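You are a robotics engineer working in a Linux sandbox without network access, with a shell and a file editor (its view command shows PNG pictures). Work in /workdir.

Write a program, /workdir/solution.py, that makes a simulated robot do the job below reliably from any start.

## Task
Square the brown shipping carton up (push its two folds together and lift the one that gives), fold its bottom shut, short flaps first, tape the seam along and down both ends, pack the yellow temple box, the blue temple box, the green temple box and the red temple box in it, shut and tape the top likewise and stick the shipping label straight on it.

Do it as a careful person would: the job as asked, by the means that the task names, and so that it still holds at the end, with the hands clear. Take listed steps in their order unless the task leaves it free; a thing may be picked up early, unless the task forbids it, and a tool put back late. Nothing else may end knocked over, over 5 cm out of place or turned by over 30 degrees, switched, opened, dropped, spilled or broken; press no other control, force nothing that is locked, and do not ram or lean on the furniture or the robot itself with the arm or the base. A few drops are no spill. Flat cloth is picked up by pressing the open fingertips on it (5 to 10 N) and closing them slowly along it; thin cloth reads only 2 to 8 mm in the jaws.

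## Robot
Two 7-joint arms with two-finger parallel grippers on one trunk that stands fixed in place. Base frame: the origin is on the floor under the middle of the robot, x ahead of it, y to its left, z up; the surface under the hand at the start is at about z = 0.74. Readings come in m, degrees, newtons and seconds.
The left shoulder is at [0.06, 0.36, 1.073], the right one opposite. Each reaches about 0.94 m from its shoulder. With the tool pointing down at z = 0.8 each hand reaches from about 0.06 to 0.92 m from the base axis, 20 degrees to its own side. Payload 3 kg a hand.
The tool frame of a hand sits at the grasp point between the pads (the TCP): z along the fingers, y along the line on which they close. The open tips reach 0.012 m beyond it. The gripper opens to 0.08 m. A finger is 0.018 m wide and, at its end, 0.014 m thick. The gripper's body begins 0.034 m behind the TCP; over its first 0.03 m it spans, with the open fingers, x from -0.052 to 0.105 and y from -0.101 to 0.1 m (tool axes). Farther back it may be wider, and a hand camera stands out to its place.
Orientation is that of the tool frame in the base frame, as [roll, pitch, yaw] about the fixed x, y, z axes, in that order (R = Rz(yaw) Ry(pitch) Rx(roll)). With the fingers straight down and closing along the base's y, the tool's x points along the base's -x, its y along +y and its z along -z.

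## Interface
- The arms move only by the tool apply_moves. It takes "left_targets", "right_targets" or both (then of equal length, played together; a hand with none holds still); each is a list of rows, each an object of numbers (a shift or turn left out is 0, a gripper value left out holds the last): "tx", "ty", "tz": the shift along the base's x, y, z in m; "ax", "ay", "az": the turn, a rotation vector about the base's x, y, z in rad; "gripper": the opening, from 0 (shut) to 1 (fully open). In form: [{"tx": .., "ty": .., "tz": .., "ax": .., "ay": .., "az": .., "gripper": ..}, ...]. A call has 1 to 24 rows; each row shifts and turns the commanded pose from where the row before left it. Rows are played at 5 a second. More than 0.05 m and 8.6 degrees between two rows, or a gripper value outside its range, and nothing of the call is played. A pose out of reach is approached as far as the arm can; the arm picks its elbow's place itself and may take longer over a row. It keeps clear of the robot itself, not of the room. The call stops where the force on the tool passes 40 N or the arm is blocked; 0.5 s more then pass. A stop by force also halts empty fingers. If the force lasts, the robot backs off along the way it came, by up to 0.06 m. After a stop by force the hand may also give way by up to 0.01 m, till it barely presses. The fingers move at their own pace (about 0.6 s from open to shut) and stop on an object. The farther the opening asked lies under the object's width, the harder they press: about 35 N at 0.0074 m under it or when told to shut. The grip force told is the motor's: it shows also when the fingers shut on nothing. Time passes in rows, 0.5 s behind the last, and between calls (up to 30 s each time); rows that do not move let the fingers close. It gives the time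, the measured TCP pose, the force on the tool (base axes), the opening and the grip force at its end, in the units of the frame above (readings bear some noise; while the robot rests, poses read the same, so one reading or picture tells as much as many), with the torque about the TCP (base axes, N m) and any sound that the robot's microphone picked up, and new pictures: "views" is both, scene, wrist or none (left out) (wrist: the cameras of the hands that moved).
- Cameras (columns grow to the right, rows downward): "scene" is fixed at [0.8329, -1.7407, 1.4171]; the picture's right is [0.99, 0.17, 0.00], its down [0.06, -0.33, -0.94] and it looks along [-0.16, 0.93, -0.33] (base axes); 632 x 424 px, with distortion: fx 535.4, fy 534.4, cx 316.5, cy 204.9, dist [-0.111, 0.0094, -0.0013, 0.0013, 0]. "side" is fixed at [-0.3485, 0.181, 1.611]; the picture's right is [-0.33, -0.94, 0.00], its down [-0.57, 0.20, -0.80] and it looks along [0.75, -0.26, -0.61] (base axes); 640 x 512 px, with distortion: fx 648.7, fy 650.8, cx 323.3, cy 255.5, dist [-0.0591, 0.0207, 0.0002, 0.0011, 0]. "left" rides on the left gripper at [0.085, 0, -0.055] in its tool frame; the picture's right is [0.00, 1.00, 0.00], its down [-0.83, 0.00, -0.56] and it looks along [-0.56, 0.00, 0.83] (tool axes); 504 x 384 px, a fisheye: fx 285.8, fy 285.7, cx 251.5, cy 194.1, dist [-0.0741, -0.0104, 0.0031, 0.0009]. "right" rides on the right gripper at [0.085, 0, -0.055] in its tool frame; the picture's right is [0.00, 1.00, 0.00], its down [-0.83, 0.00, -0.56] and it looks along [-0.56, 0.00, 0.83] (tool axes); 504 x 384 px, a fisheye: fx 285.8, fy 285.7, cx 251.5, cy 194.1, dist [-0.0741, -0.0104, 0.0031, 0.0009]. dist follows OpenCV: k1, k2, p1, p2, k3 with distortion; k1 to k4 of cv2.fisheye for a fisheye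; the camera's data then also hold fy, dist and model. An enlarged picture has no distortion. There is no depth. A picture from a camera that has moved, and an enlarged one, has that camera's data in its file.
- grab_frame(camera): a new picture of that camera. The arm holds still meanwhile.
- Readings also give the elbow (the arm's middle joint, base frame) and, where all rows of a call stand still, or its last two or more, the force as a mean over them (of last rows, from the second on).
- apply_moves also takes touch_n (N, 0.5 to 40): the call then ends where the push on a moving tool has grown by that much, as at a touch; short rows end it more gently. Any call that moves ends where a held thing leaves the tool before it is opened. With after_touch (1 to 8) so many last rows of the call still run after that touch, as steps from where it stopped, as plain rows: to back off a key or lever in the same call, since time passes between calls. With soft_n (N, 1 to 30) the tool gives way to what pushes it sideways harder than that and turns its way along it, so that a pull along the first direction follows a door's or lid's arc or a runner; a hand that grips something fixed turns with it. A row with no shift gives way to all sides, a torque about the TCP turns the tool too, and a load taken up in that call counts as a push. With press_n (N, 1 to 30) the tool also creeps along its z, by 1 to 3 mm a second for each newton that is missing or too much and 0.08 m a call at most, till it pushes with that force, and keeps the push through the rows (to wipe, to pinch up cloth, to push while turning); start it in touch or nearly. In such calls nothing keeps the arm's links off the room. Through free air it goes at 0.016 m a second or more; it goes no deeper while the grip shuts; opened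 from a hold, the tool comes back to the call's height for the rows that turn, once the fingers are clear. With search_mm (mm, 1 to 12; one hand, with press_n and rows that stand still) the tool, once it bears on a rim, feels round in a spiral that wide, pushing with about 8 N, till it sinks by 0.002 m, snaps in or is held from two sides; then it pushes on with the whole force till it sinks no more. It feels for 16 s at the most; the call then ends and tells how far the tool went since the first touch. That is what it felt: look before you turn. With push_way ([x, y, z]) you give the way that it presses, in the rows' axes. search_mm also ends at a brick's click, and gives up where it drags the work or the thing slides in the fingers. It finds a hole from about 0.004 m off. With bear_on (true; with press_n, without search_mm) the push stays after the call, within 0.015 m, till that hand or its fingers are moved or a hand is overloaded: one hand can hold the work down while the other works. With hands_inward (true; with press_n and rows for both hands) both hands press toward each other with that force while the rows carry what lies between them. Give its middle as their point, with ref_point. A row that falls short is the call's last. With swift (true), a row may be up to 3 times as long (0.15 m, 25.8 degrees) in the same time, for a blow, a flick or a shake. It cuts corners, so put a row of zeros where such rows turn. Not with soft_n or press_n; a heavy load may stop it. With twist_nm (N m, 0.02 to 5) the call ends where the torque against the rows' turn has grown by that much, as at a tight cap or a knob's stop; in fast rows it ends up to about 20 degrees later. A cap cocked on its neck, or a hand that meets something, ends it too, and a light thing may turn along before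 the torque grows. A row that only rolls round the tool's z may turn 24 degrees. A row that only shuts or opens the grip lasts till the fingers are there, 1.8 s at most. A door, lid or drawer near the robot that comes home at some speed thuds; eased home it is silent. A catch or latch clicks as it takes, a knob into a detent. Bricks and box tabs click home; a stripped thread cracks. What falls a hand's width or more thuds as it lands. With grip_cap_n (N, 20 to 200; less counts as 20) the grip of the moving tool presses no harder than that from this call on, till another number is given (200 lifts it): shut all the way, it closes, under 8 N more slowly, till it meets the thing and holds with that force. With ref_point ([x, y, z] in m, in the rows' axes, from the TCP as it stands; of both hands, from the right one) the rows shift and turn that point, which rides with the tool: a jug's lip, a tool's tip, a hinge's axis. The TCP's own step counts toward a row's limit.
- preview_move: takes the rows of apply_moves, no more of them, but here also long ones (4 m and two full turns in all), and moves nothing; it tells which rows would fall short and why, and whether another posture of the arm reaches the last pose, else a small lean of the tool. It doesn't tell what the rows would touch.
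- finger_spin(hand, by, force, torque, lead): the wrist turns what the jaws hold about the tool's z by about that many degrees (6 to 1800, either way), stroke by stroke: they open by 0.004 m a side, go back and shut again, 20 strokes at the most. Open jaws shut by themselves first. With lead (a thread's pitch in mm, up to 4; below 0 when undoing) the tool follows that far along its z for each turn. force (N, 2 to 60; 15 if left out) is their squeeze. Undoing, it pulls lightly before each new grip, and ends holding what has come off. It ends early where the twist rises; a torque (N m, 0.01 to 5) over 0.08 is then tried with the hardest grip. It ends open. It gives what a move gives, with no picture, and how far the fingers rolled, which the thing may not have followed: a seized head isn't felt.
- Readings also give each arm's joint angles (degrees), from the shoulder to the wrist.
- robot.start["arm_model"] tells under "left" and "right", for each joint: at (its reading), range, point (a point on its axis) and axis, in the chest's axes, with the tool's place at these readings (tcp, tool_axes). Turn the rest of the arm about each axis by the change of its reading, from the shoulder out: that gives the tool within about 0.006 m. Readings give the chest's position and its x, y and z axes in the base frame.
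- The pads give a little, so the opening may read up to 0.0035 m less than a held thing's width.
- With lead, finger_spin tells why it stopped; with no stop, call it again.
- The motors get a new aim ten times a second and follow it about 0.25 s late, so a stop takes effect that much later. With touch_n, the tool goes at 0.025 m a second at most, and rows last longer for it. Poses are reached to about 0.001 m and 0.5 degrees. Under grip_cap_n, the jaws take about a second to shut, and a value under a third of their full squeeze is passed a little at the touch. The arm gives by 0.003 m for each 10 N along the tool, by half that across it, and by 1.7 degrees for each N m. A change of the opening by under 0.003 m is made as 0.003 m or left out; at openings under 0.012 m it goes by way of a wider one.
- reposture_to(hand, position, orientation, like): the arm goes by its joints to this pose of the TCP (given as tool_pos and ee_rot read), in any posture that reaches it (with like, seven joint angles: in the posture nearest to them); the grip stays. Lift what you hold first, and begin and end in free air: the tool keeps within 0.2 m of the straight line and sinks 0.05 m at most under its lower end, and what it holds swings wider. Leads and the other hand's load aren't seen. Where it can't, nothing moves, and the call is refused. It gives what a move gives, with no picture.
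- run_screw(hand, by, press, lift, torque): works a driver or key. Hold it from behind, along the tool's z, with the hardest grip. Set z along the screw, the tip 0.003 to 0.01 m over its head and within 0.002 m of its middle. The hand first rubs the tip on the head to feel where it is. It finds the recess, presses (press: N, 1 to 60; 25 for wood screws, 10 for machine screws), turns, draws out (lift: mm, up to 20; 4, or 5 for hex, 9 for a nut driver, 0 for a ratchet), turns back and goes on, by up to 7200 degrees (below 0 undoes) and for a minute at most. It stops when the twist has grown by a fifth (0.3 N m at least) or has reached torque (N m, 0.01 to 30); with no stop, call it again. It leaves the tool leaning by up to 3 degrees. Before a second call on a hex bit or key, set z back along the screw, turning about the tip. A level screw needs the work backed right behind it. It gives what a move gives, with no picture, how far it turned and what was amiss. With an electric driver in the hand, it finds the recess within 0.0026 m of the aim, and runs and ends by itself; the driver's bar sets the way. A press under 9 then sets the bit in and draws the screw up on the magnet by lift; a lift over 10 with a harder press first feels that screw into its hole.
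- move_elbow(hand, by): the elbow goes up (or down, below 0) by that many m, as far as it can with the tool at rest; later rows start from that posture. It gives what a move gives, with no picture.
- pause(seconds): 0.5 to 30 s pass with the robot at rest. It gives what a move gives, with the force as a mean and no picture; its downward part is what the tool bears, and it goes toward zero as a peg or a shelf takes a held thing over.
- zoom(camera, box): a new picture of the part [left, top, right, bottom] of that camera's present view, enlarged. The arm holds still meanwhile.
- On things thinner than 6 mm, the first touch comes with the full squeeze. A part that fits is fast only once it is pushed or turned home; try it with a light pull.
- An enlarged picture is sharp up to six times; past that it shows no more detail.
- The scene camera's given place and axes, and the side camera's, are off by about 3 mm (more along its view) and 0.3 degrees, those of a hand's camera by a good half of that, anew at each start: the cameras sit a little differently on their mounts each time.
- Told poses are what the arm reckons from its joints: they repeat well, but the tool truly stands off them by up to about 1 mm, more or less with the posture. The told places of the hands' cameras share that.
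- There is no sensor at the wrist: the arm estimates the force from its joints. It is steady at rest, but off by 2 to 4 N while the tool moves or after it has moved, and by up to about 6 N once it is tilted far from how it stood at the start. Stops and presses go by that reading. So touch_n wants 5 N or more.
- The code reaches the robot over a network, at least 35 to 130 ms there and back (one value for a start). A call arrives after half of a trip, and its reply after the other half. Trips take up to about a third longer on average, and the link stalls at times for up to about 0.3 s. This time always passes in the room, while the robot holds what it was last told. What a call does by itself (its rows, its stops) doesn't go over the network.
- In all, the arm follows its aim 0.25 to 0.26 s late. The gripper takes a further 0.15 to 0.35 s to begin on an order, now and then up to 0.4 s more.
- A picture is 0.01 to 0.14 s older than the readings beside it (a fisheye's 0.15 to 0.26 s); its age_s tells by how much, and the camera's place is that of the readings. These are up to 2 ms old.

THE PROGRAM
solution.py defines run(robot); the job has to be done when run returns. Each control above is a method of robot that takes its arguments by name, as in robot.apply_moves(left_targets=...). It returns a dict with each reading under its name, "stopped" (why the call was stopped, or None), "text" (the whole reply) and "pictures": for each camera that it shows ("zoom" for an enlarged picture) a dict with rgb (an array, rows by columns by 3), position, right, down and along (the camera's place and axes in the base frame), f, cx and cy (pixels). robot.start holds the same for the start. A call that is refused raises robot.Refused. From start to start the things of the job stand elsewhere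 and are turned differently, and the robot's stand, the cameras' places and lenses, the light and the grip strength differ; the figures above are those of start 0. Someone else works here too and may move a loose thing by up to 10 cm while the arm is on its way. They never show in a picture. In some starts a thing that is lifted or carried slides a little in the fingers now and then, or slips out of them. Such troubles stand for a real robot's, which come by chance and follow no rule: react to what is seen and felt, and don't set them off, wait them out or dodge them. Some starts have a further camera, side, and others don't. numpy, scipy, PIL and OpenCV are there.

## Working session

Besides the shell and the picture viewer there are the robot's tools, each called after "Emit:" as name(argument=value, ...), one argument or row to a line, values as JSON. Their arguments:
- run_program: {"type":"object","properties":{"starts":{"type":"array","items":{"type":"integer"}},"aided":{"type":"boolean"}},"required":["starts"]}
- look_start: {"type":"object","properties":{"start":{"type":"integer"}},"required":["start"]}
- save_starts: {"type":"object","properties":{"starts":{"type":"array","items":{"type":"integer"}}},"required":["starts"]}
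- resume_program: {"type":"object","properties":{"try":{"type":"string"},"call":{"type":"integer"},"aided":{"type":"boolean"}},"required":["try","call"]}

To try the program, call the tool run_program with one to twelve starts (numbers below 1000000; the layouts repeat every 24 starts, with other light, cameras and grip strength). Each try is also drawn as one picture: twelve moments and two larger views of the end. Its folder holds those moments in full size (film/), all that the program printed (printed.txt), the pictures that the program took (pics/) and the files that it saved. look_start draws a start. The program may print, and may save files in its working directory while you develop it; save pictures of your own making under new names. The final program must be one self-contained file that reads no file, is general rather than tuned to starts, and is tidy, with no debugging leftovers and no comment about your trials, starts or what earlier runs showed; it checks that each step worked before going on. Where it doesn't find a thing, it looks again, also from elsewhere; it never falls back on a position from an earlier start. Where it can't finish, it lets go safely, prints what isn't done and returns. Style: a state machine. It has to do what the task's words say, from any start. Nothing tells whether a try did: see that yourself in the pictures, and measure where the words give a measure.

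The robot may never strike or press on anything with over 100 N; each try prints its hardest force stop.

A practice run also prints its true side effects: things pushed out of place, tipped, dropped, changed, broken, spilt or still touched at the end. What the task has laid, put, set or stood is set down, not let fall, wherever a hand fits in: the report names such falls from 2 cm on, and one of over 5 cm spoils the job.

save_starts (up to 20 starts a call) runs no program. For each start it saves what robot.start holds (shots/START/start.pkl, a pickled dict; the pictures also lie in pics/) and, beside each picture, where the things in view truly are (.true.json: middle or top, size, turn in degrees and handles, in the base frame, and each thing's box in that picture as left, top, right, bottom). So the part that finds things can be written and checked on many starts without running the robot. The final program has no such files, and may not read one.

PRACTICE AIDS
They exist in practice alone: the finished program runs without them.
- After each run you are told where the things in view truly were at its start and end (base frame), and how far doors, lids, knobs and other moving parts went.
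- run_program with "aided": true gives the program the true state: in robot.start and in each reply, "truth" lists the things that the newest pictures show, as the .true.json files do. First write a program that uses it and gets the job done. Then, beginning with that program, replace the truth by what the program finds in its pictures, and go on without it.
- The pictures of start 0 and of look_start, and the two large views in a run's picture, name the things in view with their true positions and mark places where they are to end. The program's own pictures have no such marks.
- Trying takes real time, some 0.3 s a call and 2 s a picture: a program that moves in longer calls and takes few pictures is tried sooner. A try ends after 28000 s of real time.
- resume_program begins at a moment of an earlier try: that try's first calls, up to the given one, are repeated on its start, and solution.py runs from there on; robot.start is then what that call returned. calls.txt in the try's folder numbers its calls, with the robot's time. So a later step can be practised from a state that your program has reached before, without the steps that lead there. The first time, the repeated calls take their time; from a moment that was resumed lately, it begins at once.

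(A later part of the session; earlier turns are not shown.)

```bash
cd /workdir && cat dev/tail.py; cat src/90_run.py; ls runs/075_start2 | head -30; ls -la /workdir/src; git -C /workdir log --oneline 2>/dev/null | head
```

```text
# ======== DEV ========
import pickle, os, glob, time, traceback, sys
np.set_printoptions(precision=3, suppress=True, linewidth=200)
_fit = fit; LOG = [0]
def fit(sights, model, *a, **k):
    r = _fit(sights, model, *a, **k); ims = []
    for v, w in sights:
        im = np.dstack([w * 100 + 128] * 3).astype(np.uint8); im[~v.shown] = (90, 60, 60)
        cs, _ = cv2.findContours(v.outline(model(r[0])), cv2.RETR_LIST, cv2.CHAIN_APPROX_NONE); cv2.drawContours(im, cs, -1, (0, 0, 255), 1)
        cv2.putText(im, f'{r[1]:.2f}', (5, 25), 0, 0.8, (0, 255, 255), 2); ims.append(im)
    LOG.append(r[1]); cv2.imwrite(f'fit_{D.n:03d}_{len(LOG):03d}.jpg', np.hstack(ims)); return r
class D: heard = ''; n = 0; truth = {}; job = None
class Proxy:
    def __init__(s, r): s._r = r; s.start = r.start; s.Refused = r.Refused
    def __getattr__(s, k):
        def f(**a):
            r = getattr(s._r, k)(**a); D.n += 1; D.heard += ' ' + (r.get('heard') or '')
            for t in r.get('truth') or []: D.truth[t['name'].replace('brown shipping ', '')] = dict(t, n=D.n)
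            D.log.write(f"{D.n} {k} t={r.get('t')} " + ' '.join(f"{h[0]}{mm(r[h + '_tool_pos'])} F{mm(r[h + '_ft_force'], 1)} w{r[h + '_width'] * 1000:.1f} q{mm(r[h + '_joint angles'], 1)}" for h in SHOULDER if h + '_width' in r and (h + '_targets' in a or a.get('hand') == h)) + f" {r.get('heard') or ''} {r.get('stopped') or ''} {' '.join(l for l in r.get('text', '').splitlines() if 'out of reach' in l)} | {joints()} {cart() if D.job and D.job.carton else ''}\n"); D.log.flush()
            return r
        return f
def mm(x, k=1000): return '[' + ' '.join(f'{a * k:.0f}' for a in x) + ']'
def joints():
    o = ''
    for n, t in sorted(D.truth.items()):
        if 'now' in t and abs(t['now']) > 1.5 and 'back wall' not in n and 'right wall' not in n and t['n'] >= D.n - 2:
            w = n.split()[1:]; o += {'back': 'K'}.get(w[0], w[0][0].upper()) + w[1][0] + f"{t['now']:.0f} "
    return o
def rep(tag='', hands=('left', 'right'), pic=None, jt=True):
    j = D.job; a = j.arms
    if pic: a.call('grab_frame', camera=pic)
    K = j.carton.pose if j.carton else j.flat or Pose()
    print(' ', D.n, tag, joints() if jt else '', ' '.join(f"{h[0]}{mm(K.local(a.pose(h).p))} F{mm(a.force(h) @ K.R, 1)} w{a.opening(h) * 1000:.0f} e{np.linalg.norm(a.pose(h).p - a.target[h].p) * 1000:.0f}" for h in hands), flush=True)
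_see = Job.see_carton
def see(s, *a, **k):
    old = s.carton
    try: return _see(s, *a, **k)
    finally:
        c = s.carton; o = f"  {D.n} see d{mm(old.pose.local(c.pose.p)[:2])} y{c.pose.yaw:.1f} sh{c.shear:.0f} fl{mm(c.flaps, 1)} s{LOG[-1]:.2f}"
        t = D.truth.get('carton')
        if t and t['n'] >= D.n - 2:
            b = vec(cos(c.shear), sin(c.shear), 0) * SHORT / 2 + Y * BOARD / 2; p = c.pose.local(t['centre'])
            o += f" err{mm((p - b * np.sign(p[1]))[:2])} {wrap(t['yaw'] - c.pose.yaw, 180):.1f} " + joints()
        print(o, flush=True)
Job.see_carton = see
_seel = Job.see_lying
def seel(s, *a, **k):
    old = s.flat
    try: return _seel(s, *a, **k)
    finally:
        t = D.truth.get('carton'); print(f"  {D.n} lying d{mm(old.local(s.flat.p)[:2])} sh{s.shear:.0f} s{LOG[-1]:.2f}", f"err{mm(s.flat.local(t['centre'])[:2])} {t['yaw'] - s.flat.yaw:.1f} " + joints() if t else '', flush=True)
Job.see_lying = seel
def dev_job(robot):
    D.log = open('log.txt', 'w'); robot = Proxy(robot); state = 'survey'
    if RESUME:
        D.n, state, d, ad = pickle.load(open(RESUME, 'rb'))
        def thaw(x):
            if isinstance(x, tuple) and len(x) == 3 and isinstance(x[0], str) and x[0] == 'obj':
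                o = object.__new__(globals()[x[1]]); o.__dict__.update(thaw(x[2])); return o
            return {k: thaw(v) for k, v in x.items()} if isinstance(x, dict) else [thaw(v) for v in x] if isinstance(x, list) else x
        robot.start = dict(robot.start, pictures={h: {'rgb': np.ones((384, 504, 3))} for h in SHOULDER})
        job = Job(robot); job.__dict__.update(thaw(d)); now = job.arms.now; job.arms.__dict__.update(thaw(ad)); job.arms.now.update(now)
    else: job = Job(robot)
    for h in SHOULDER:
        if np.linalg.norm(job.arms.pose(h).p - job.arms.target[h].p) > 0.02: job.arms.settle(h)
    D.job = job; return job, START or state
def save(job, state):
    def freeze(x):
        if isinstance(x, (Pose, Block, Carton)): return ('obj', type(x).__name__, freeze(x.__dict__))
        return {k: freeze(v) for k, v in x.items() if k not in ('pictures', 'truth')} if isinstance(x, dict) else [freeze(v) for v in x] if isinstance(x, list) else x
    pickle.dump((D.n, state, freeze({k: v for k, v in job.__dict__.items() if k != 'arms'}), freeze({k: v for k, v in job.arms.__dict__.items() if k != 'robot'})), open(f'st_{D.n:03d}_{state}.pkl', 'wb'))
QUIET = False; _print = print
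def print(*a, **k):
    line = ' '.join(map(str, a)); open('out.txt', 'a').write(line + '\n')
    if not QUIET or 'TROUBLE' in line or ' end ' in line: _print(line[:260] if QUIET else line, flush=True)
def run(robot):
    job, state = dev_job(robot); t0 = time.time(); first = True; visits = collections.Counter()
    while state and hasattr(job, state) and (first or state != STOP):
        visits[state] += 1
        if visits[state] > (4 if RECOVERY.get(state) == state else 14): state = 'give_up'
        save(job, state); print(D.n, state, f"t={job.arms.now['t']:.0f} real={time.time() - t0:.0f}", flush=True); first = False
        try: state = getattr(job, state)()
        except Trouble as e:
            print(D.n, 'TROUBLE', state, str(e)[:130], [f'{f.name}:{f.lineno}' for f in traceback.extract_tb(sys.exc_info()[2])[1:3]]); rep()
            state = RECOVERY.get(state, 'give_up')
    save(job, state); print(D.n, 'end', state, f"real={time.time() - t0:.0f}", job.to_do, {k: v for k, v in visits.items() if k in ('shift_box', 'take_gun', 'pick_box')})
def zoom_at(cam, P, half=60):
    sys.path.insert(0,'/workdir/dev'); import lib0
    a=D.job.arms; pic=a.call('grab_frame',camera=cam)['pictures'][cam] if cam not in D.__dict__ else getattr(D,cam); setattr(D,cam,pic) if cam in('scene','side') else None
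    u,v=lib0.project(pic,P)[0]; H,W=pic['rgb'].shape[:2]; hv=half*H/W
    u=np.clip(u,half,W-half); v=np.clip(v,hv,H-hv); a.call('zoom',camera=cam,box=[int(u-half),int(v-hv),int(u+half),int(v+hv)])
_sg = Job.see_gun
def sg(s):
    g = _sg(s); t = D.truth.get('red tape gun'); h = s.gun_home
    print(f"  {D.n} gun y{g.yaw:.0f} moved{mm(g(GUN_MIDDLE) - h(GUN_MIDDLE))} slack{slack('right', g @ GUN_GRIP) * 1000:.0f} s{LOG[-1]:.2f}", f"err{mm(g.local(t['handles'][0]))} {t['yaw'] - g.yaw:.0f}" if t and t['n'] >= D.n - 1 else '', flush=True); return g
Job.see_gun = sg
_sh = Job.see_gun_in_hand
def sh(s):
    try: _sh(s)
    finally:
        g = s.arms.pose('right') @ s.grip.inverse(); t = D.truth.get('red tape gun')
        print(f"  {D.n} inhand d{mm(s.grip.p - GUN_GRIP.p)} piv{np.degrees(turn_between(GUN_GRIP, s.grip)[1]):.1f} s{LOG[-1]:.2f} w{s.arms.opening('right') * 1000:.1f} grip{s.arms.now['right_gripper_force']:.0f}", f"err h{mm(g.local(t['handles'][0]))} c{mm(g.local(t['centre']) - GUN_MIDDLE)}" if t and t['n'] >= D.n - 1 else '', flush=True)
Job.see_gun_in_hand = sh
def cart():
    c = D.job.carton; t = D.truth.get('carton')
    if not t or t['n'] < D.n - 2: return ''
    b = Y * (SHORT + BOARD) / 2; p = c.pose.local(t['centre'])
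    return f"cart{mm((p - b * np.sign(p[1]))[:2])} {wrap(t['yaw'] - c.pose.yaw, 180):.1f}"
_lt = Job.lay_tape
def lt(s, *st):
    n = D.n; D.heard = ''
    try: return _lt(s, *st)
    finally:
        a = s.arms; K = s.carton.pose; r = s.grip.local(ROLLER)
        print(f"  {n}-{D.n} lay {st[0][0]*1000:.0f}..{st[-1][0]*1000:.0f} depth{s.depth*1000:.1f} w{a.opening('right')*1000:.1f} q{mm(a.joints('right'), 1)} {cart()} {''.join(w[0] for w in D.heard.split())}", flush=True)
Job.lay_tape = lt
_sb = Job.see_boxes
def sb(s, reach):
    old = dict(getattr(D, 'boxes', {})); r = _sb(s, reach); o = ''; D.boxes = {**old, **{c: s.boxes[c].pose.p for c in r}}
    o += ''.join(f' MOVED {c}{mm(s.boxes[c].pose.p - old[c])}' for c in r if c in old and np.linalg.norm(s.boxes[c].pose.p - old[c]) > 0.015)
    for c in r:
        t = D.truth.get(c + ' temple box'); b = s.boxes[c]
        o += f" {c[0]}{'N' * int(b.high[2] > 0.04)}" + (f"{mm(b.pose.local(t['centre'])[:2])}{wrap(t['yaw'] - b.pose.yaw, 180):.0f}" if t and t['n'] >= D.n - 1 else '')
    print(f"  {D.n} boxes{o}", flush=True); return r
Job.see_boxes = sb
_hb = Job.see_held_box
def hb(s, shot, c):
    try: return _hb(s, shot, c)
    finally:
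        t = D.truth.get(c + ' temple box'); h = s.held
        print(f"  {D.n} held c{mm(h.pose(0, 0, h.high[2] / 2))} tilt{np.degrees(np.arcsin(h.pose.R[0, 2])):.0f} s{LOG[-1]:.2f} w{s.arms.opening('right') * 1000:.0f}", f"true{mm(s.arms.pose('right').local(t['centre']))}" if t and t['n'] >= D.n - 1 else '', flush=True)
Job.see_held_box = hb
_li = Job.look_inside
def li(s):
    r = _li(s); K = s.carton.pose
    print(f"  {D.n} inside", ' '.join(c[0] + mm(v) for c, v in r.items()), '| true', ' '.join(f"{c[0]}{mm(K.local(t['centre']))}{wrap(t['yaw'] - K.yaw - 90, 180):.0f}" for c in r for t in [D.truth.get(c + ' temple box')] if t and t['n'] >= D.n - 1), flush=True); return r
Job.look_inside = li
_ssl = Job.see_stuck_label
def ssl(s):
    r = _ssl(s); t = D.truth.get('shipping label'); K = s.carton.pose
    print(f"  {D.n} stuck {mm(K.local(r.p)[:2])} {wrap(r.yaw - K.yaw, 180):.1f} s{LOG[-1]:.2f}", f"true{mm(K.local(t['centre']))} {wrap(t['yaw'] - D.truth['carton']['yaw'], 90):.0f} tilt{t['tilt']}" if t else ''); return r
Job.see_stuck_label = ssl
_bl = bare_length
def bare_length(shots, c):
    r = _bl(shots, c); print(f"  {D.n} bare {r * 1000:.0f}"); return r
_bo = Job.bear_on
def bo(s, st):
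    try: return _bo(s, st)
    finally:
        if st[1] == -90 or st[1] == 90: print(f"    {D.n} bear {st[0] * 1000:.0f} {lag(s, st)} d{s.depth * 1000:.1f}")
def lag(s, st):
    a = s.arms; r = s.grip.local(ROLLER); n = s.carton.pose.R @ vec(sin(st[1]), 0, cos(st[1]))
    return f"lag{(a.pose('right')(r) - a.target['right'](r)) @ n * 1000:.1f} F{a.force('right') @ n:.1f}"
Job.bear_on = bo
_sr = Job.set_roller
def sr(s, st, bite):
    old = Job.see_gun_in_hand
    def spy(s): print(f"    {D.n} free {lag(s, st)}"); return old(s)
    Job.see_gun_in_hand = spy
    try: return _sr(s, st, bite)
    finally: Job.see_gun_in_hand = old
Job.set_roller = sr

    # ---- mishaps

    def withdraw(self):
        """Set down the carton if it hangs by a flap, let go of it and bring both hands to rest."""
        arms = self.arms
        arms.settle(*SHOULDER)
        holding = [hand for hand in SHOULDER if arms.holds_board(hand)]
        if holding:
            arms.move(**{hand: arms.target[hand].moved(-Z * 0.05) for hand in holding}, step=0.005, touch_n=6)
            arms.grip(**dict.fromkeys(holding, 0.034))
        arms.fly(**{hand: [within_reach(hand, pose.moved(Z * 0.01 - pose.R[:, 2] * 0.015), 0),
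                           within_reach(hand, pose.moved(Z * max(TABLE_Z + 0.34 - pose.p[2], 0.01) - pose.R[:, 2] * 0.03))]
                    for hand, pose in arms.target.items()}, step=0.02)
        self.park("left", "right")

    def recover_erecting(self):
        """See whether the carton lies flat, lies open or stands, and go on from there."""
        self.withdraw()
        last = self.carton or Carton(self.flat.at(SHORT / 2 * cos(self.shear), 0, 0), False, max(self.shear, 30))
        shots = self.take_viewpoints(last.pose(0, 0, 0.08))
        sights = carton_sights(shots, last.pose(0, 0, 0.08), 0.34)
        lying, lying_score = fit(sights, lambda q: corners_of(lying_carton(on_table(*q[:3]), abs(q[3]))),
                                 (*last.pose(-0.07, 0, 0)[:2], last.pose.yaw, min(self.shear, 30)), (0.05, 0.05, 12, 15), rounds=34)
        standing, score = fit(sights, lambda q: corners_of(Carton(on_table(*q[:3]), False, q[3]).boards()),
                              (*last.pose.p[:2], last.pose.yaw, last.shear), (0.05, 0.05, 12, 20), rounds=34)
        require(max(lying_score, score) > 0.3, "the carton can't be made out")
        if score > lying_score:
            self.carton = Carton(on_table(*standing[:3]), False, standing[3])
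            self.see_carton(shear=4, flaps=(8, 8, 8, 8))
            return "square"
        self.carton, self.flat, self.shear = None, on_table(*lying[:3]), abs(lying[3])
        self.see_lying(shots)
        return "stand_up" if self.shear > 17 else "open_tube"

    def recover_folding(self):
        """Measure the carton and its flaps anew."""
        self.withdraw()
        self.carton.flaps[[NEAR, FAR]] /= 2.5
        self.see_carton(spread=0.03, flaps=(20, 15, 20, 15))
        return "fold_short_flaps"

    def recover_carrying(self):
        """Set the carton down if it is still between the hands, and see which way up it stands."""
        arms = self.arms
        arms.settle(*SHOULDER)
        left, right = arms.target["left"], arms.target["right"]
        along = unit((right.p - left.p) * (1, 1, 0))
        if self.clamped:
            self.clamped = False
            drop = Z * max(min(left.p[2], right.p[2]) - TABLE_Z - AXIS, 0)
            arms.move(left=left.moved(-drop), right=right.moved(-drop), step=0.005, touch_n=6)
            arms.fly(left=arms.target["left"].moved(-along * 0.02), right=arms.target["right"].moved(along * 0.02), step=0.01)
        self.withdraw()
        middle, packed = on_table(*(left.p + right.p)[:2] / 2, bearing(along)), not self.boxes
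        for upright, state in ((True, "bring_back" if packed else "check_packing"), (False, "turn_over")):
            for pose in (self.carton.pose, middle):
                self.carton = Carton(pose, upright, 90, [0 if upright else 90] * 4)
                with contextlib.suppress(Trouble):
                    self.see_carton(spread=0.03, flaps=UNBENT)
                    self.park("left", "right")
                    return state
        raise Trouble("the carton has fallen over")

    def recover_labelling(self):
        """Go on from where the label is: on its feeder, in the jaws or on the carton."""
        self.withdraw()
        if self.label_on_feeder():
            return "take_label"
        self.label_held = not self.label_held      # it is not where it was thought to be
        return "lay_label" if self.label_held else "press_label"

    def give_up(self):
        """Set down what the right hand holds and bring both hands clear."""
        with contextlib.suppress(Trouble):
            state = "recover_taping" if self.holds_gun() else "recover_packing"
            while self.holds_gun() or self.held:
                state = getattr(self, state)()
        with contextlib.suppress(Trouble):
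            self.withdraw()


# ---------------------------------------------------------------- the state machine

RECOVERY = {state: recovery for recovery, states in {
    "recover_erecting": ("open_tube", "stand_up", "square"),
    "recover_folding": ("fold_short_flaps", "fold_long_flaps"),
    "recover_taping": ("find_gun_home", "take_gun", "bring_gun", "tape_right_end", "tape_seam", "tape_left_end",
                       "return_gun", "lay_gun_down", "check_tape", "look_again_for_gun"),
    "recover_carrying": ("turn_over", "bring_back"),
    "recover_packing": ("check_packing", "pick_box", "shift_box", "place_box"),
    "recover_labelling": ("tidy_gun", "take_label", "lay_label", "press_label"),
}.items() for state in (recovery, *states)}
MOST_MISHAPS, MOST_VISITS = 8, 24      # for each kind of recovery, and for each state


def run(robot):
    job, state, visits = Job(robot), "survey", collections.Counter()
    while state:
        visits[state] += 1
        if visits[state] > (MOST_MISHAPS if RECOVERY.get(state) == state else MOST_VISITS):
            state = "give_up"
        try:
            state = getattr(job, state)()
        except Trouble as trouble:
            print(f"{state}: {trouble}")
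            state = RECOVERY.get(state, "give_up")
    print("Not done: " + "; ".join(job.to_do) if job.to_do else "The carton is packed, taped and labelled.")
calls.txt
film
film.png
fit_003_002.jpg
fit_003_003.jpg
fit_003_004.jpg
fit_003_005.jpg
fit_003_006.jpg
fit_003_007.jpg
fit_003_008.jpg
fit_003_009.jpg
fit_003_010.jpg
fit_003_011.jpg
fit_003_012.jpg
fit_006_013.jpg
fit_019_014.jpg
fit_031_015.jpg
fit_031_016.jpg
fit_037_017.jpg
fit_037_018.jpg
fit_043_019.jpg
fit_043_020.jpg
fit_049_021.jpg
fit_049_022.jpg
fit_055_023.jpg
fit_055_024.jpg
log.txt
out.txt
pics
printed.txt
total 116
drwxr-xr-x 2 agent agent  4096 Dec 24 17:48 .
drwxr-xr-x 9 agent agent  4096 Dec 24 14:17 ..
-rw-r--r-- 1 agent agent  3912 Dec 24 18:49 10_geometry.py
-rw-r--r-- 1 agent agent  6614 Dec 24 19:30 20_models.py
-rw-r--r-- 1 agent agent 15628 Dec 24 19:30 30_vision.py
-rw-r--r-- 1 agent agent  5788 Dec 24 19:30 40_arms.py
-rw-r--r-- 1 agent agent 18380 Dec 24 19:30 50_job.py
-rw-r--r-- 1 agent agent 16114 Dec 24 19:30 60_tape.py
-rw-r--r-- 1 agent agent 18379 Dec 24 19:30 70_pack.py
-rw-r--r-- 1 agent agent  5781 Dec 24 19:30 80_label.py
-rw-r--r-- 1 agent agent  5722 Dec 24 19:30 90_run.py
```

```bash
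cd /workdir && which git; mkdir -p hist && cp -r src hist/src_076; for s in 0 1 2 6 9 10; do echo == $s; grep -n -m1 -A0 'stand_up' runs/075_start$s/out.txt; n=$(grep -m1 ' stand_up' runs/075_start$s/out.txt | cut -d' ' -f1); sed -n "$((n+2)),$((n+10))p" runs/075_start$s/log.txt | cut -c1-200; grep -m2 ' see d\| lying' runs/075_start$s/out.txt;  grep -m1 ' see d' runs/075_start$s/out.txt; done; for s in 0 2 5 4 7 3; do grep -m2 ' lying' runs/076_start$s/out.txt | tail -1;  n=$(grep -m1 ' stand_up' runs/076_start$s/out.txt | cut -d' ' -f1); sed -n "$((n+3)),$((n+5))p" runs/076_start$s/log.txt | sed 's/stopped.*|/|/' | cut -c1-200; done
```

```text
== 0
5:18 stand_up t=35 real=63
20 reposture_to t=42.3 r[577 -458 878] F[4 2 -2] w35.9 q[-48 19 27 133 71 46 -50]    | Lw21  
21 apply_moves t=44.5 r[611 -409 808] F[2 2 -3] w35.9 q[-42 33 28 126 78 36 -56]    | Lw21  
22 apply_moves t=46.7 r[611 -409 819] F[3 3 -1] w5.3 q[-43 31 29 127 78 37 -56]    | Kb-17 Ft2 Lw2  
23 apply_moves t=48.2 r[609 -412 886] F[2 3 -2] w2.9 q[-44 20 29 131 75 42 -47]    | Kb-9 Ft2 Lw3  
24 apply_moves t=52.0 r[693 -286 1014] F[0 0 -2] w2.9 q[-15 20 24 103 -9 59 46]    | Kb-4 Lw20  
25 apply_moves t=53.1 r[694 -286 1008] F[1 0 4] w2.9 q[-15 20 24 103 -9 59 46]    | Ft2 Lw17  
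26 apply_moves t=54.8 r[694 -285 1008] F[-1 0 -3] w35.9 q[-15 20 24 103 -9 59 46]    | Kb-2 Lw18  
27 apply_moves t=55.7 r[693 -286 1084] F[1 1 -3] w35.9 q[-15 16 24 96 -7 69 45]    | Kb-2 Lw18  
28 apply_moves t=58.5 l[499 -150 1218] F[-0 0 0] w0.0 q[34 6 16 98 -5 52 8] r[587 -360 1240] F[2 -1 -3] w35.9 q[-22 -9 19 104 7 80 -40]    | Kb-2 Lw18  cart[-84 71] -0.4
  6 lying d[3 -1] sh2 s0.99 err[-2 0] -0.2 Lw2 
  18 lying d[0 1] sh22 s0.91 err[-2 0] -0.4 Lw21 
  30 see d[-2 14] y-33.8 sh17 fl[-1 0 0 3] s0.89 err[-0 -3] -0.2 Kb-2 Lw18 
== 1
5:18 stand_up t=37 real=63
20 reposture_to t=45.0 r[564 -426 882] F[0 -3 -1] w36.0 q[-50 13 35 142 104 35 -59]    | Lw22  
21 apply_moves t=47.2 r[612 -390 812] F[-1 -2 -1] w36.0 q[-41 31 32 129 114 28 -72]    | Lw22  
22 apply_moves t=49.4 r[613 -391 822] F[1 0 -1] w4.7 q[-43 30 34 130 114 28 -72]    | Kb-15 Lw2  
23 apply_moves t=51.2 r[600 -399 889] F[-2 -1 -2] w3.1 q[-46 17 36 136 106 30 -58]    | Kb-7 Lw5  
24 apply_moves t=54.6 r[679 -342 1015] F[1 -2 0] w2.9 q[-31 18 35 107 -12 59 64]    | Kb-3 Lw20  
25 apply_moves t=55.8 r[680 -342 1010] F[1 0 11] w2.9 q[-30 19 35 107 -12 58 64]    | Lw17  
26 apply_moves t=57.5 r[680 -342 1009] F[-0 -1 -2] w35.8 q[-30 19 35 107 -12 58 64]    | Lw18  
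27 apply_moves t=58.5 r[680 -342 1084] F[1 0 -1] w35.8 q[-30 14 35 101 -8 67 62]    | Lw18  
28 apply_moves t=61.9 l[479 -196 1218] F[1 -0 -1] w0.0 q[38 11 18 92 -9 54 14] r[568 -403 1240] F[-1 -1 -2] w35.8 q[-39 -14 29 108 10 81 -47]    | Lw18  cart[-82 72] 0.1
  6 lying d[-1 0] sh2 s0.71 err[-0 1] -0.7 Lw2 
  18 lying d[-0 -2] sh23 s0.82 err[1 2] 0.1 Lw22 
  30 see d[1 12] y-54.3 sh18 fl[-0 0 1 1] s0.86 err[-1 1] 0.3 Lw18 
== 2
5:19 stand_up t=36 real=54
21 reposture_to t=44.2 r[584 -370 877] F[1 1 2] w36.0 q[-48 18 41 138 98 30 -56]    | Lw22  
22 apply_moves t=46.4 r[627 -329 807] F[1 -1 2] w36.0 q[-38 35 37 125 106 22 -69]    | Lw22  
23 apply_moves t=48.6 r[627 -329 817] F[2 0 3] w3.2 q[-40 34 39 126 106 22 -68]    | Kb-29 Kt-2 Lw2 Rt2  
24 apply_moves t=50.1 r[621 -334 885] F[1 -1 1] w3.0 q[-43 22 42 132 98 25 -54]    | Kb-17 Lw11  
25 apply_moves t=53.7 r[714 -242 1014] F[1 -0 1] w3.0 q[-12 25 26 96 -12 62 62]    | Kb-12 Lw18  
26 apply_moves t=54.8 r[715 -243 1009] F[5 -1 10] w3.0 q[-11 26 25 95 -12 62 62]    | Kb-7 Lw11  
27 apply_moves t=56.9 r[715 -242 1010] F[1 1 2] w36.0 q[-11 25 25 95 -12 62 63]    | Kb-8 Lw17  
28 apply_moves t=57.8 r[714 -241 1084] F[1 1 1] w36.0 q[-11 22 26 89 -10 71 61]    | Kb-9 Ft2 Lw18  
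29 apply_moves t=61.0 l[515 -98 1218] F[2 -3 0] w0.0 q[28 1 17 104 -1 50 1] r[606 -307 1240] F[0 0 0] w36.0 q[-22 -6 25 101 5 80 -33] thud, thud, thud   | Kb-9 Ft2 Lw18  cart[-101 -246] -23.9
  6 lying d[-2 1] sh2 s0.99 err[-3 1] 0.0 Lw2 
  19 lying d[3 0] sh21 s0.95 err[-3 0] 0.1 Lw22 
  31 see d[0 0] y-45.1 sh28 fl[0 0 0 0] s-0.96 err[-27 -291] -23.9 
== 6
5:18 stand_up t=37 real=61
20 reposture_to t=43.9 r[596 -462 879] F[-3 0 2] w36.1 q[-50 20 31 133 84 37 -50]    | Lw21  
21 apply_moves t=46.0 r[639 -419 809] F[-2 -1 2] w36.1 q[-42 35 31 123 91 28 -58]    | Lw21  
22 apply_moves t=48.2 r[639 -419 819] F[0 0 0] w5.9 q[-43 34 31 124 91 29 -58]    | Kb-14 Lw2  
23 apply_moves t=49.8 r[640 -419 887] F[1 -1 0] w3.1 q[-43 23 32 128 86 32 -46]    | Kb-7 Lw2  
24 apply_moves t=53.3 r[767 -295 1013] F[1 -1 2] w3.1 q[-5 32 13 82 -8 67 55]    | Kb-2 Lw26  
25 apply_moves t=54.5 r[767 -295 1007] F[-1 -1 8] w3.1 q[-5 33 13 82 -7 66 55]    | Lw25  
26 apply_moves t=56.1 r[767 -295 1007] F[-0 -1 3] w36.1 q[-5 33 13 82 -7 66 55]    | Lw25  
27 apply_moves t=57.0 r[767 -295 1084] F[-1 -0 2] w36.1 q[-4 30 13 74 -7 76 55]    | Lw25  
28 apply_moves t=60.2 l[568 -152 1219] F[1 -0 0] w0.0 q[36 16 11 84 -4 56 3] r[658 -361 1240] F[1 -1 1] w36.1 q[-19 5 19 89 1 82 -36]    | Lw25  cart[-74 49] -0.2
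  6 lying d[7 3] sh2 s0.99 err[-4 -1] 0.5 Lw2 
  18 lying d[-0 -1] sh22 s0.89 err[0 -1] 0.8 Lw21 
  30 see d[-1 1] y-46.7 sh25 fl[0 -1 1 3] s0.81 err[4 -2] 0.7 Lw25 
== 9
5:20 stand_up t=37 real=53
22 reposture_to t=45.0 r[541 -353 876] F[3 0 -2] w36.0 q[-31 8 29 146 126 28 -65]    | Lw22  
23 apply_moves t=47.3 r[592 -321 805] F[2 0 -4] w36.0 q[-25 28 25 132 138 25 -82]    | Lw22  
24 apply_moves t=49.5 r[592 -322 815] F[1 2 -4] w7.8 q[-26 26 26 132 137 25 -80]    | Kb-13 Ft2 Lw2  
25 apply_moves t=51.0 r[581 -328 883] F[2 1 -5] w3.4 q[-28 13 30 138 128 23 -65]    | Kb-10 Ft2 Lt-2 Lw2  
26 apply_moves t=54.5 r[677 -270 1014] F[0 1 -2] w3.3 q[-22 18 33 106 -12 58 75]    | Kb-2 Lw29  
27 apply_moves t=55.6 r[678 -270 1005] F[0 -0 1] w3.3 q[-22 19 33 106 -12 58 75]    | Lw27  
28 apply_moves t=56.8 r[678 -270 1004] F[1 -1 -1] w36.3 q[-22 20 33 106 -12 58 75]    | Lw27  
29 apply_moves t=57.7 r[677 -270 1084] F[2 -0 -3] w36.3 q[-22 15 33 100 -8 68 73]    | Lw27  
30 apply_moves t=61.3 l[479 -118 1218] F[2 0 -0] w0.0 q[33 -1 16 106 -2 50 5] r[568 -326 1241] F[1 -0 -2] w36.3 q[-29 -14 28 108 10 81 -38]    | Lw27  cart[-71 42] 0.2
  6 lying d[2 3] sh2 s0.95 err[-1 -1] -0.4 Lw2 
  20 lying d[-2 -2] sh21 s0.89 err[1 -1] 0.2 Lw22 
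  32 see d[1 -5] y-59.2 sh26 fl[-1 1 1 3] s0.85 err[5 -0] 0.2 Lw27 
== 10
5:19 stand_up t=37 real=65
21 reposture_to t=45.5 r[582 -366 881] F[-0 -1 -3] w36.0 q[-46 16 38 139 100 33 -58]    | Lw22  
22 apply_moves t=47.7 r[624 -324 811] F[-0 -2 -0] w36.0 q[-36 34 35 126 109 26 -70]    | Lw22  
23 apply_moves t=49.8 r[625 -324 822] F[1 0 -2] w5.7 q[-37 32 35 127 109 27 -70]    | Kb-14 Lw2  
24 apply_moves t=51.4 r[619 -329 887] F[-0 -2 -1] w3.2 q[-39 20 38 133 103 28 -56]    | Kb-6 Lw4  
25 apply_moves t=54.8 r[714 -235 1014] F[-2 0 -0] w3.3 q[-11 25 26 95 -12 62 63]    | Kb-2 Lw30  
26 apply_moves t=55.9 r[715 -235 1006] F[-1 2 1] w3.3 q[-11 26 26 95 -12 62 64]    | Lw28  
27 apply_moves t=57.1 r[715 -235 1004] F[-1 0 1] w36.3 q[-11 26 26 95 -12 62 64]    | Lw28  
28 apply_moves t=58.1 r[715 -235 1084] F[-2 1 -1] w36.3 q[-10 22 26 88 -10 72 62]    | Lw28  
29 apply_moves t=61.2 l[517 -93 1218] F[-1 -2 -1] w0.0 q[23 0 22 104 0 50 -0] r[606 -302 1240] F[-1 1 0] w36.3 q[-22 -6 26 100 5 80 -33]    | Lw28  cart[-71 41] 0.3
  6 lying d[-2 -3] sh2 s1.00 err[-2 -0] 0.3 Lw2 
  19 lying d[1 1] sh23 s0.95 err[-1 -1] 0.3 Lw22 
  31 see d[6 -1] y-45.4 sh27 fl[-2 -1 0 1] s0.85 err[-1 -4] 0.4 Lw28 
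  18 lying d[0 1] sh21 s0.91 err[-0 -0] 0.2 Lw21 
21 apply_moves t=44.4 r[610 -408 806] F[3 2 -3] w35.9 q[-42 33 29 126 78 35 -56]    | Lw21  
22 apply_moves t=45.6 r[610 -408 806] F[3 2 -3] w16.2 q[-42 33 29 126 79 36 -57]    | Kb-3 Lw18  
23 apply_moves t=47.1 r[621 -392 859] F[2 3 -3] w15.1 q[-41 26 30 128 77 37 -49]  | Kb-3 Lw29  
  19 lying d[4 -1] sh21 s0.95 err[-4 1] 0.1 Lw22 
22 apply_moves t=46.1 r[628 -329 807] F[1 -2 1] w36.0 q[-38 35 37 125 106 22 -69]    | Lw22  
23 apply_moves t=47.3 r[628 -329 807] F[1 -2 1] w15.8 q[-38 35 37 125 106 22 -69]    | Kb-4 Lw18  
24 apply_moves t=48.8 r[639 -317 856] F[2 0 1] w15.0 q[-39 30 41 126 102 21 -59]  | Kb-3 Lw29  
  18 lying d[-1 1] sh22 s0.94 err[-3 1] -0.5 Lw21 
21 apply_moves t=45.1 r[607 -400 807] F[2 -2 -0] w36.0 q[-41 32 28 128 82 35 -58]    | Lw21  
22 apply_moves t=46.3 r[607 -400 808] F[3 -1 0] w15.8 q[-41 32 28 128 82 35 -58]    | Kb-3 Lw18  
23 apply_moves t=48.0 r[617 -386 855] F[2 -1 -3] w15.1 q[-40 25 30 129 81 36 -51]  | Kb-3 Lw29  
  19 lying d[-1 -1] sh21 s0.94 err[1 -1] 0.3 Lw22 
22 apply_moves t=48.0 r[590 -346 807] F[1 0 0] w35.9 q[-38 30 34 132 119 26 -76]    | Lw22  
23 apply_moves t=49.2 r[590 -345 807] F[1 -0 0] w16.7 q[-38 30 34 132 120 26 -77]    | Kb-2 Lw19  
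24 apply_moves t=51.1 r[608 -331 868] F[-1 -1 -0] w15.0 q[-40 22 40 133 114 22 -64]  | Kb-2 Lw30  
  19 lying d[1 2] sh22 s0.95 err[-0 1] 0.1 Lw22 
22 apply_moves t=45.1 r[625 -325 808] F[-0 -0 -2] w36.0 q[-38 35 37 126 107 22 -69]    | Lw22  
23 apply_moves t=46.1 r[625 -325 808] F[0 -0 -1] w16.4 q[-38 35 37 126 107 22 -69]    | Kb-3 Lw19  
24 apply_moves t=47.7 r[639 -311 861] F[0 -1 -5] w15.2 q[-39 29 42 127 102 20 -58]  | Kb-3 Lw29  
  19 lying d[-1 -2] sh21 s0.94 err[1 -1] 0.2 Lw22 
22 apply_moves t=46.3 r[622 -321 806] F[-0 1 -1] w36.0 q[-35 34 35 126 108 21 -69]    | Lw22  
23 apply_moves t=47.4 r[622 -322 806] F[-1 1 -2] w16.8 q[-35 34 35 126 108 21 -69]    | Kb-4 Lw18  
24 apply_moves t=49.4 r[640 -304 871] F[0 -1 -3] w15.1 q[-35 26 39 127 101 19 -54]  | Kb-3 Lw30  which: no git in (/usr/local/sbin:/usr/local/bin:/usr/sbin:/usr/bin:/sbin:/bin)
```

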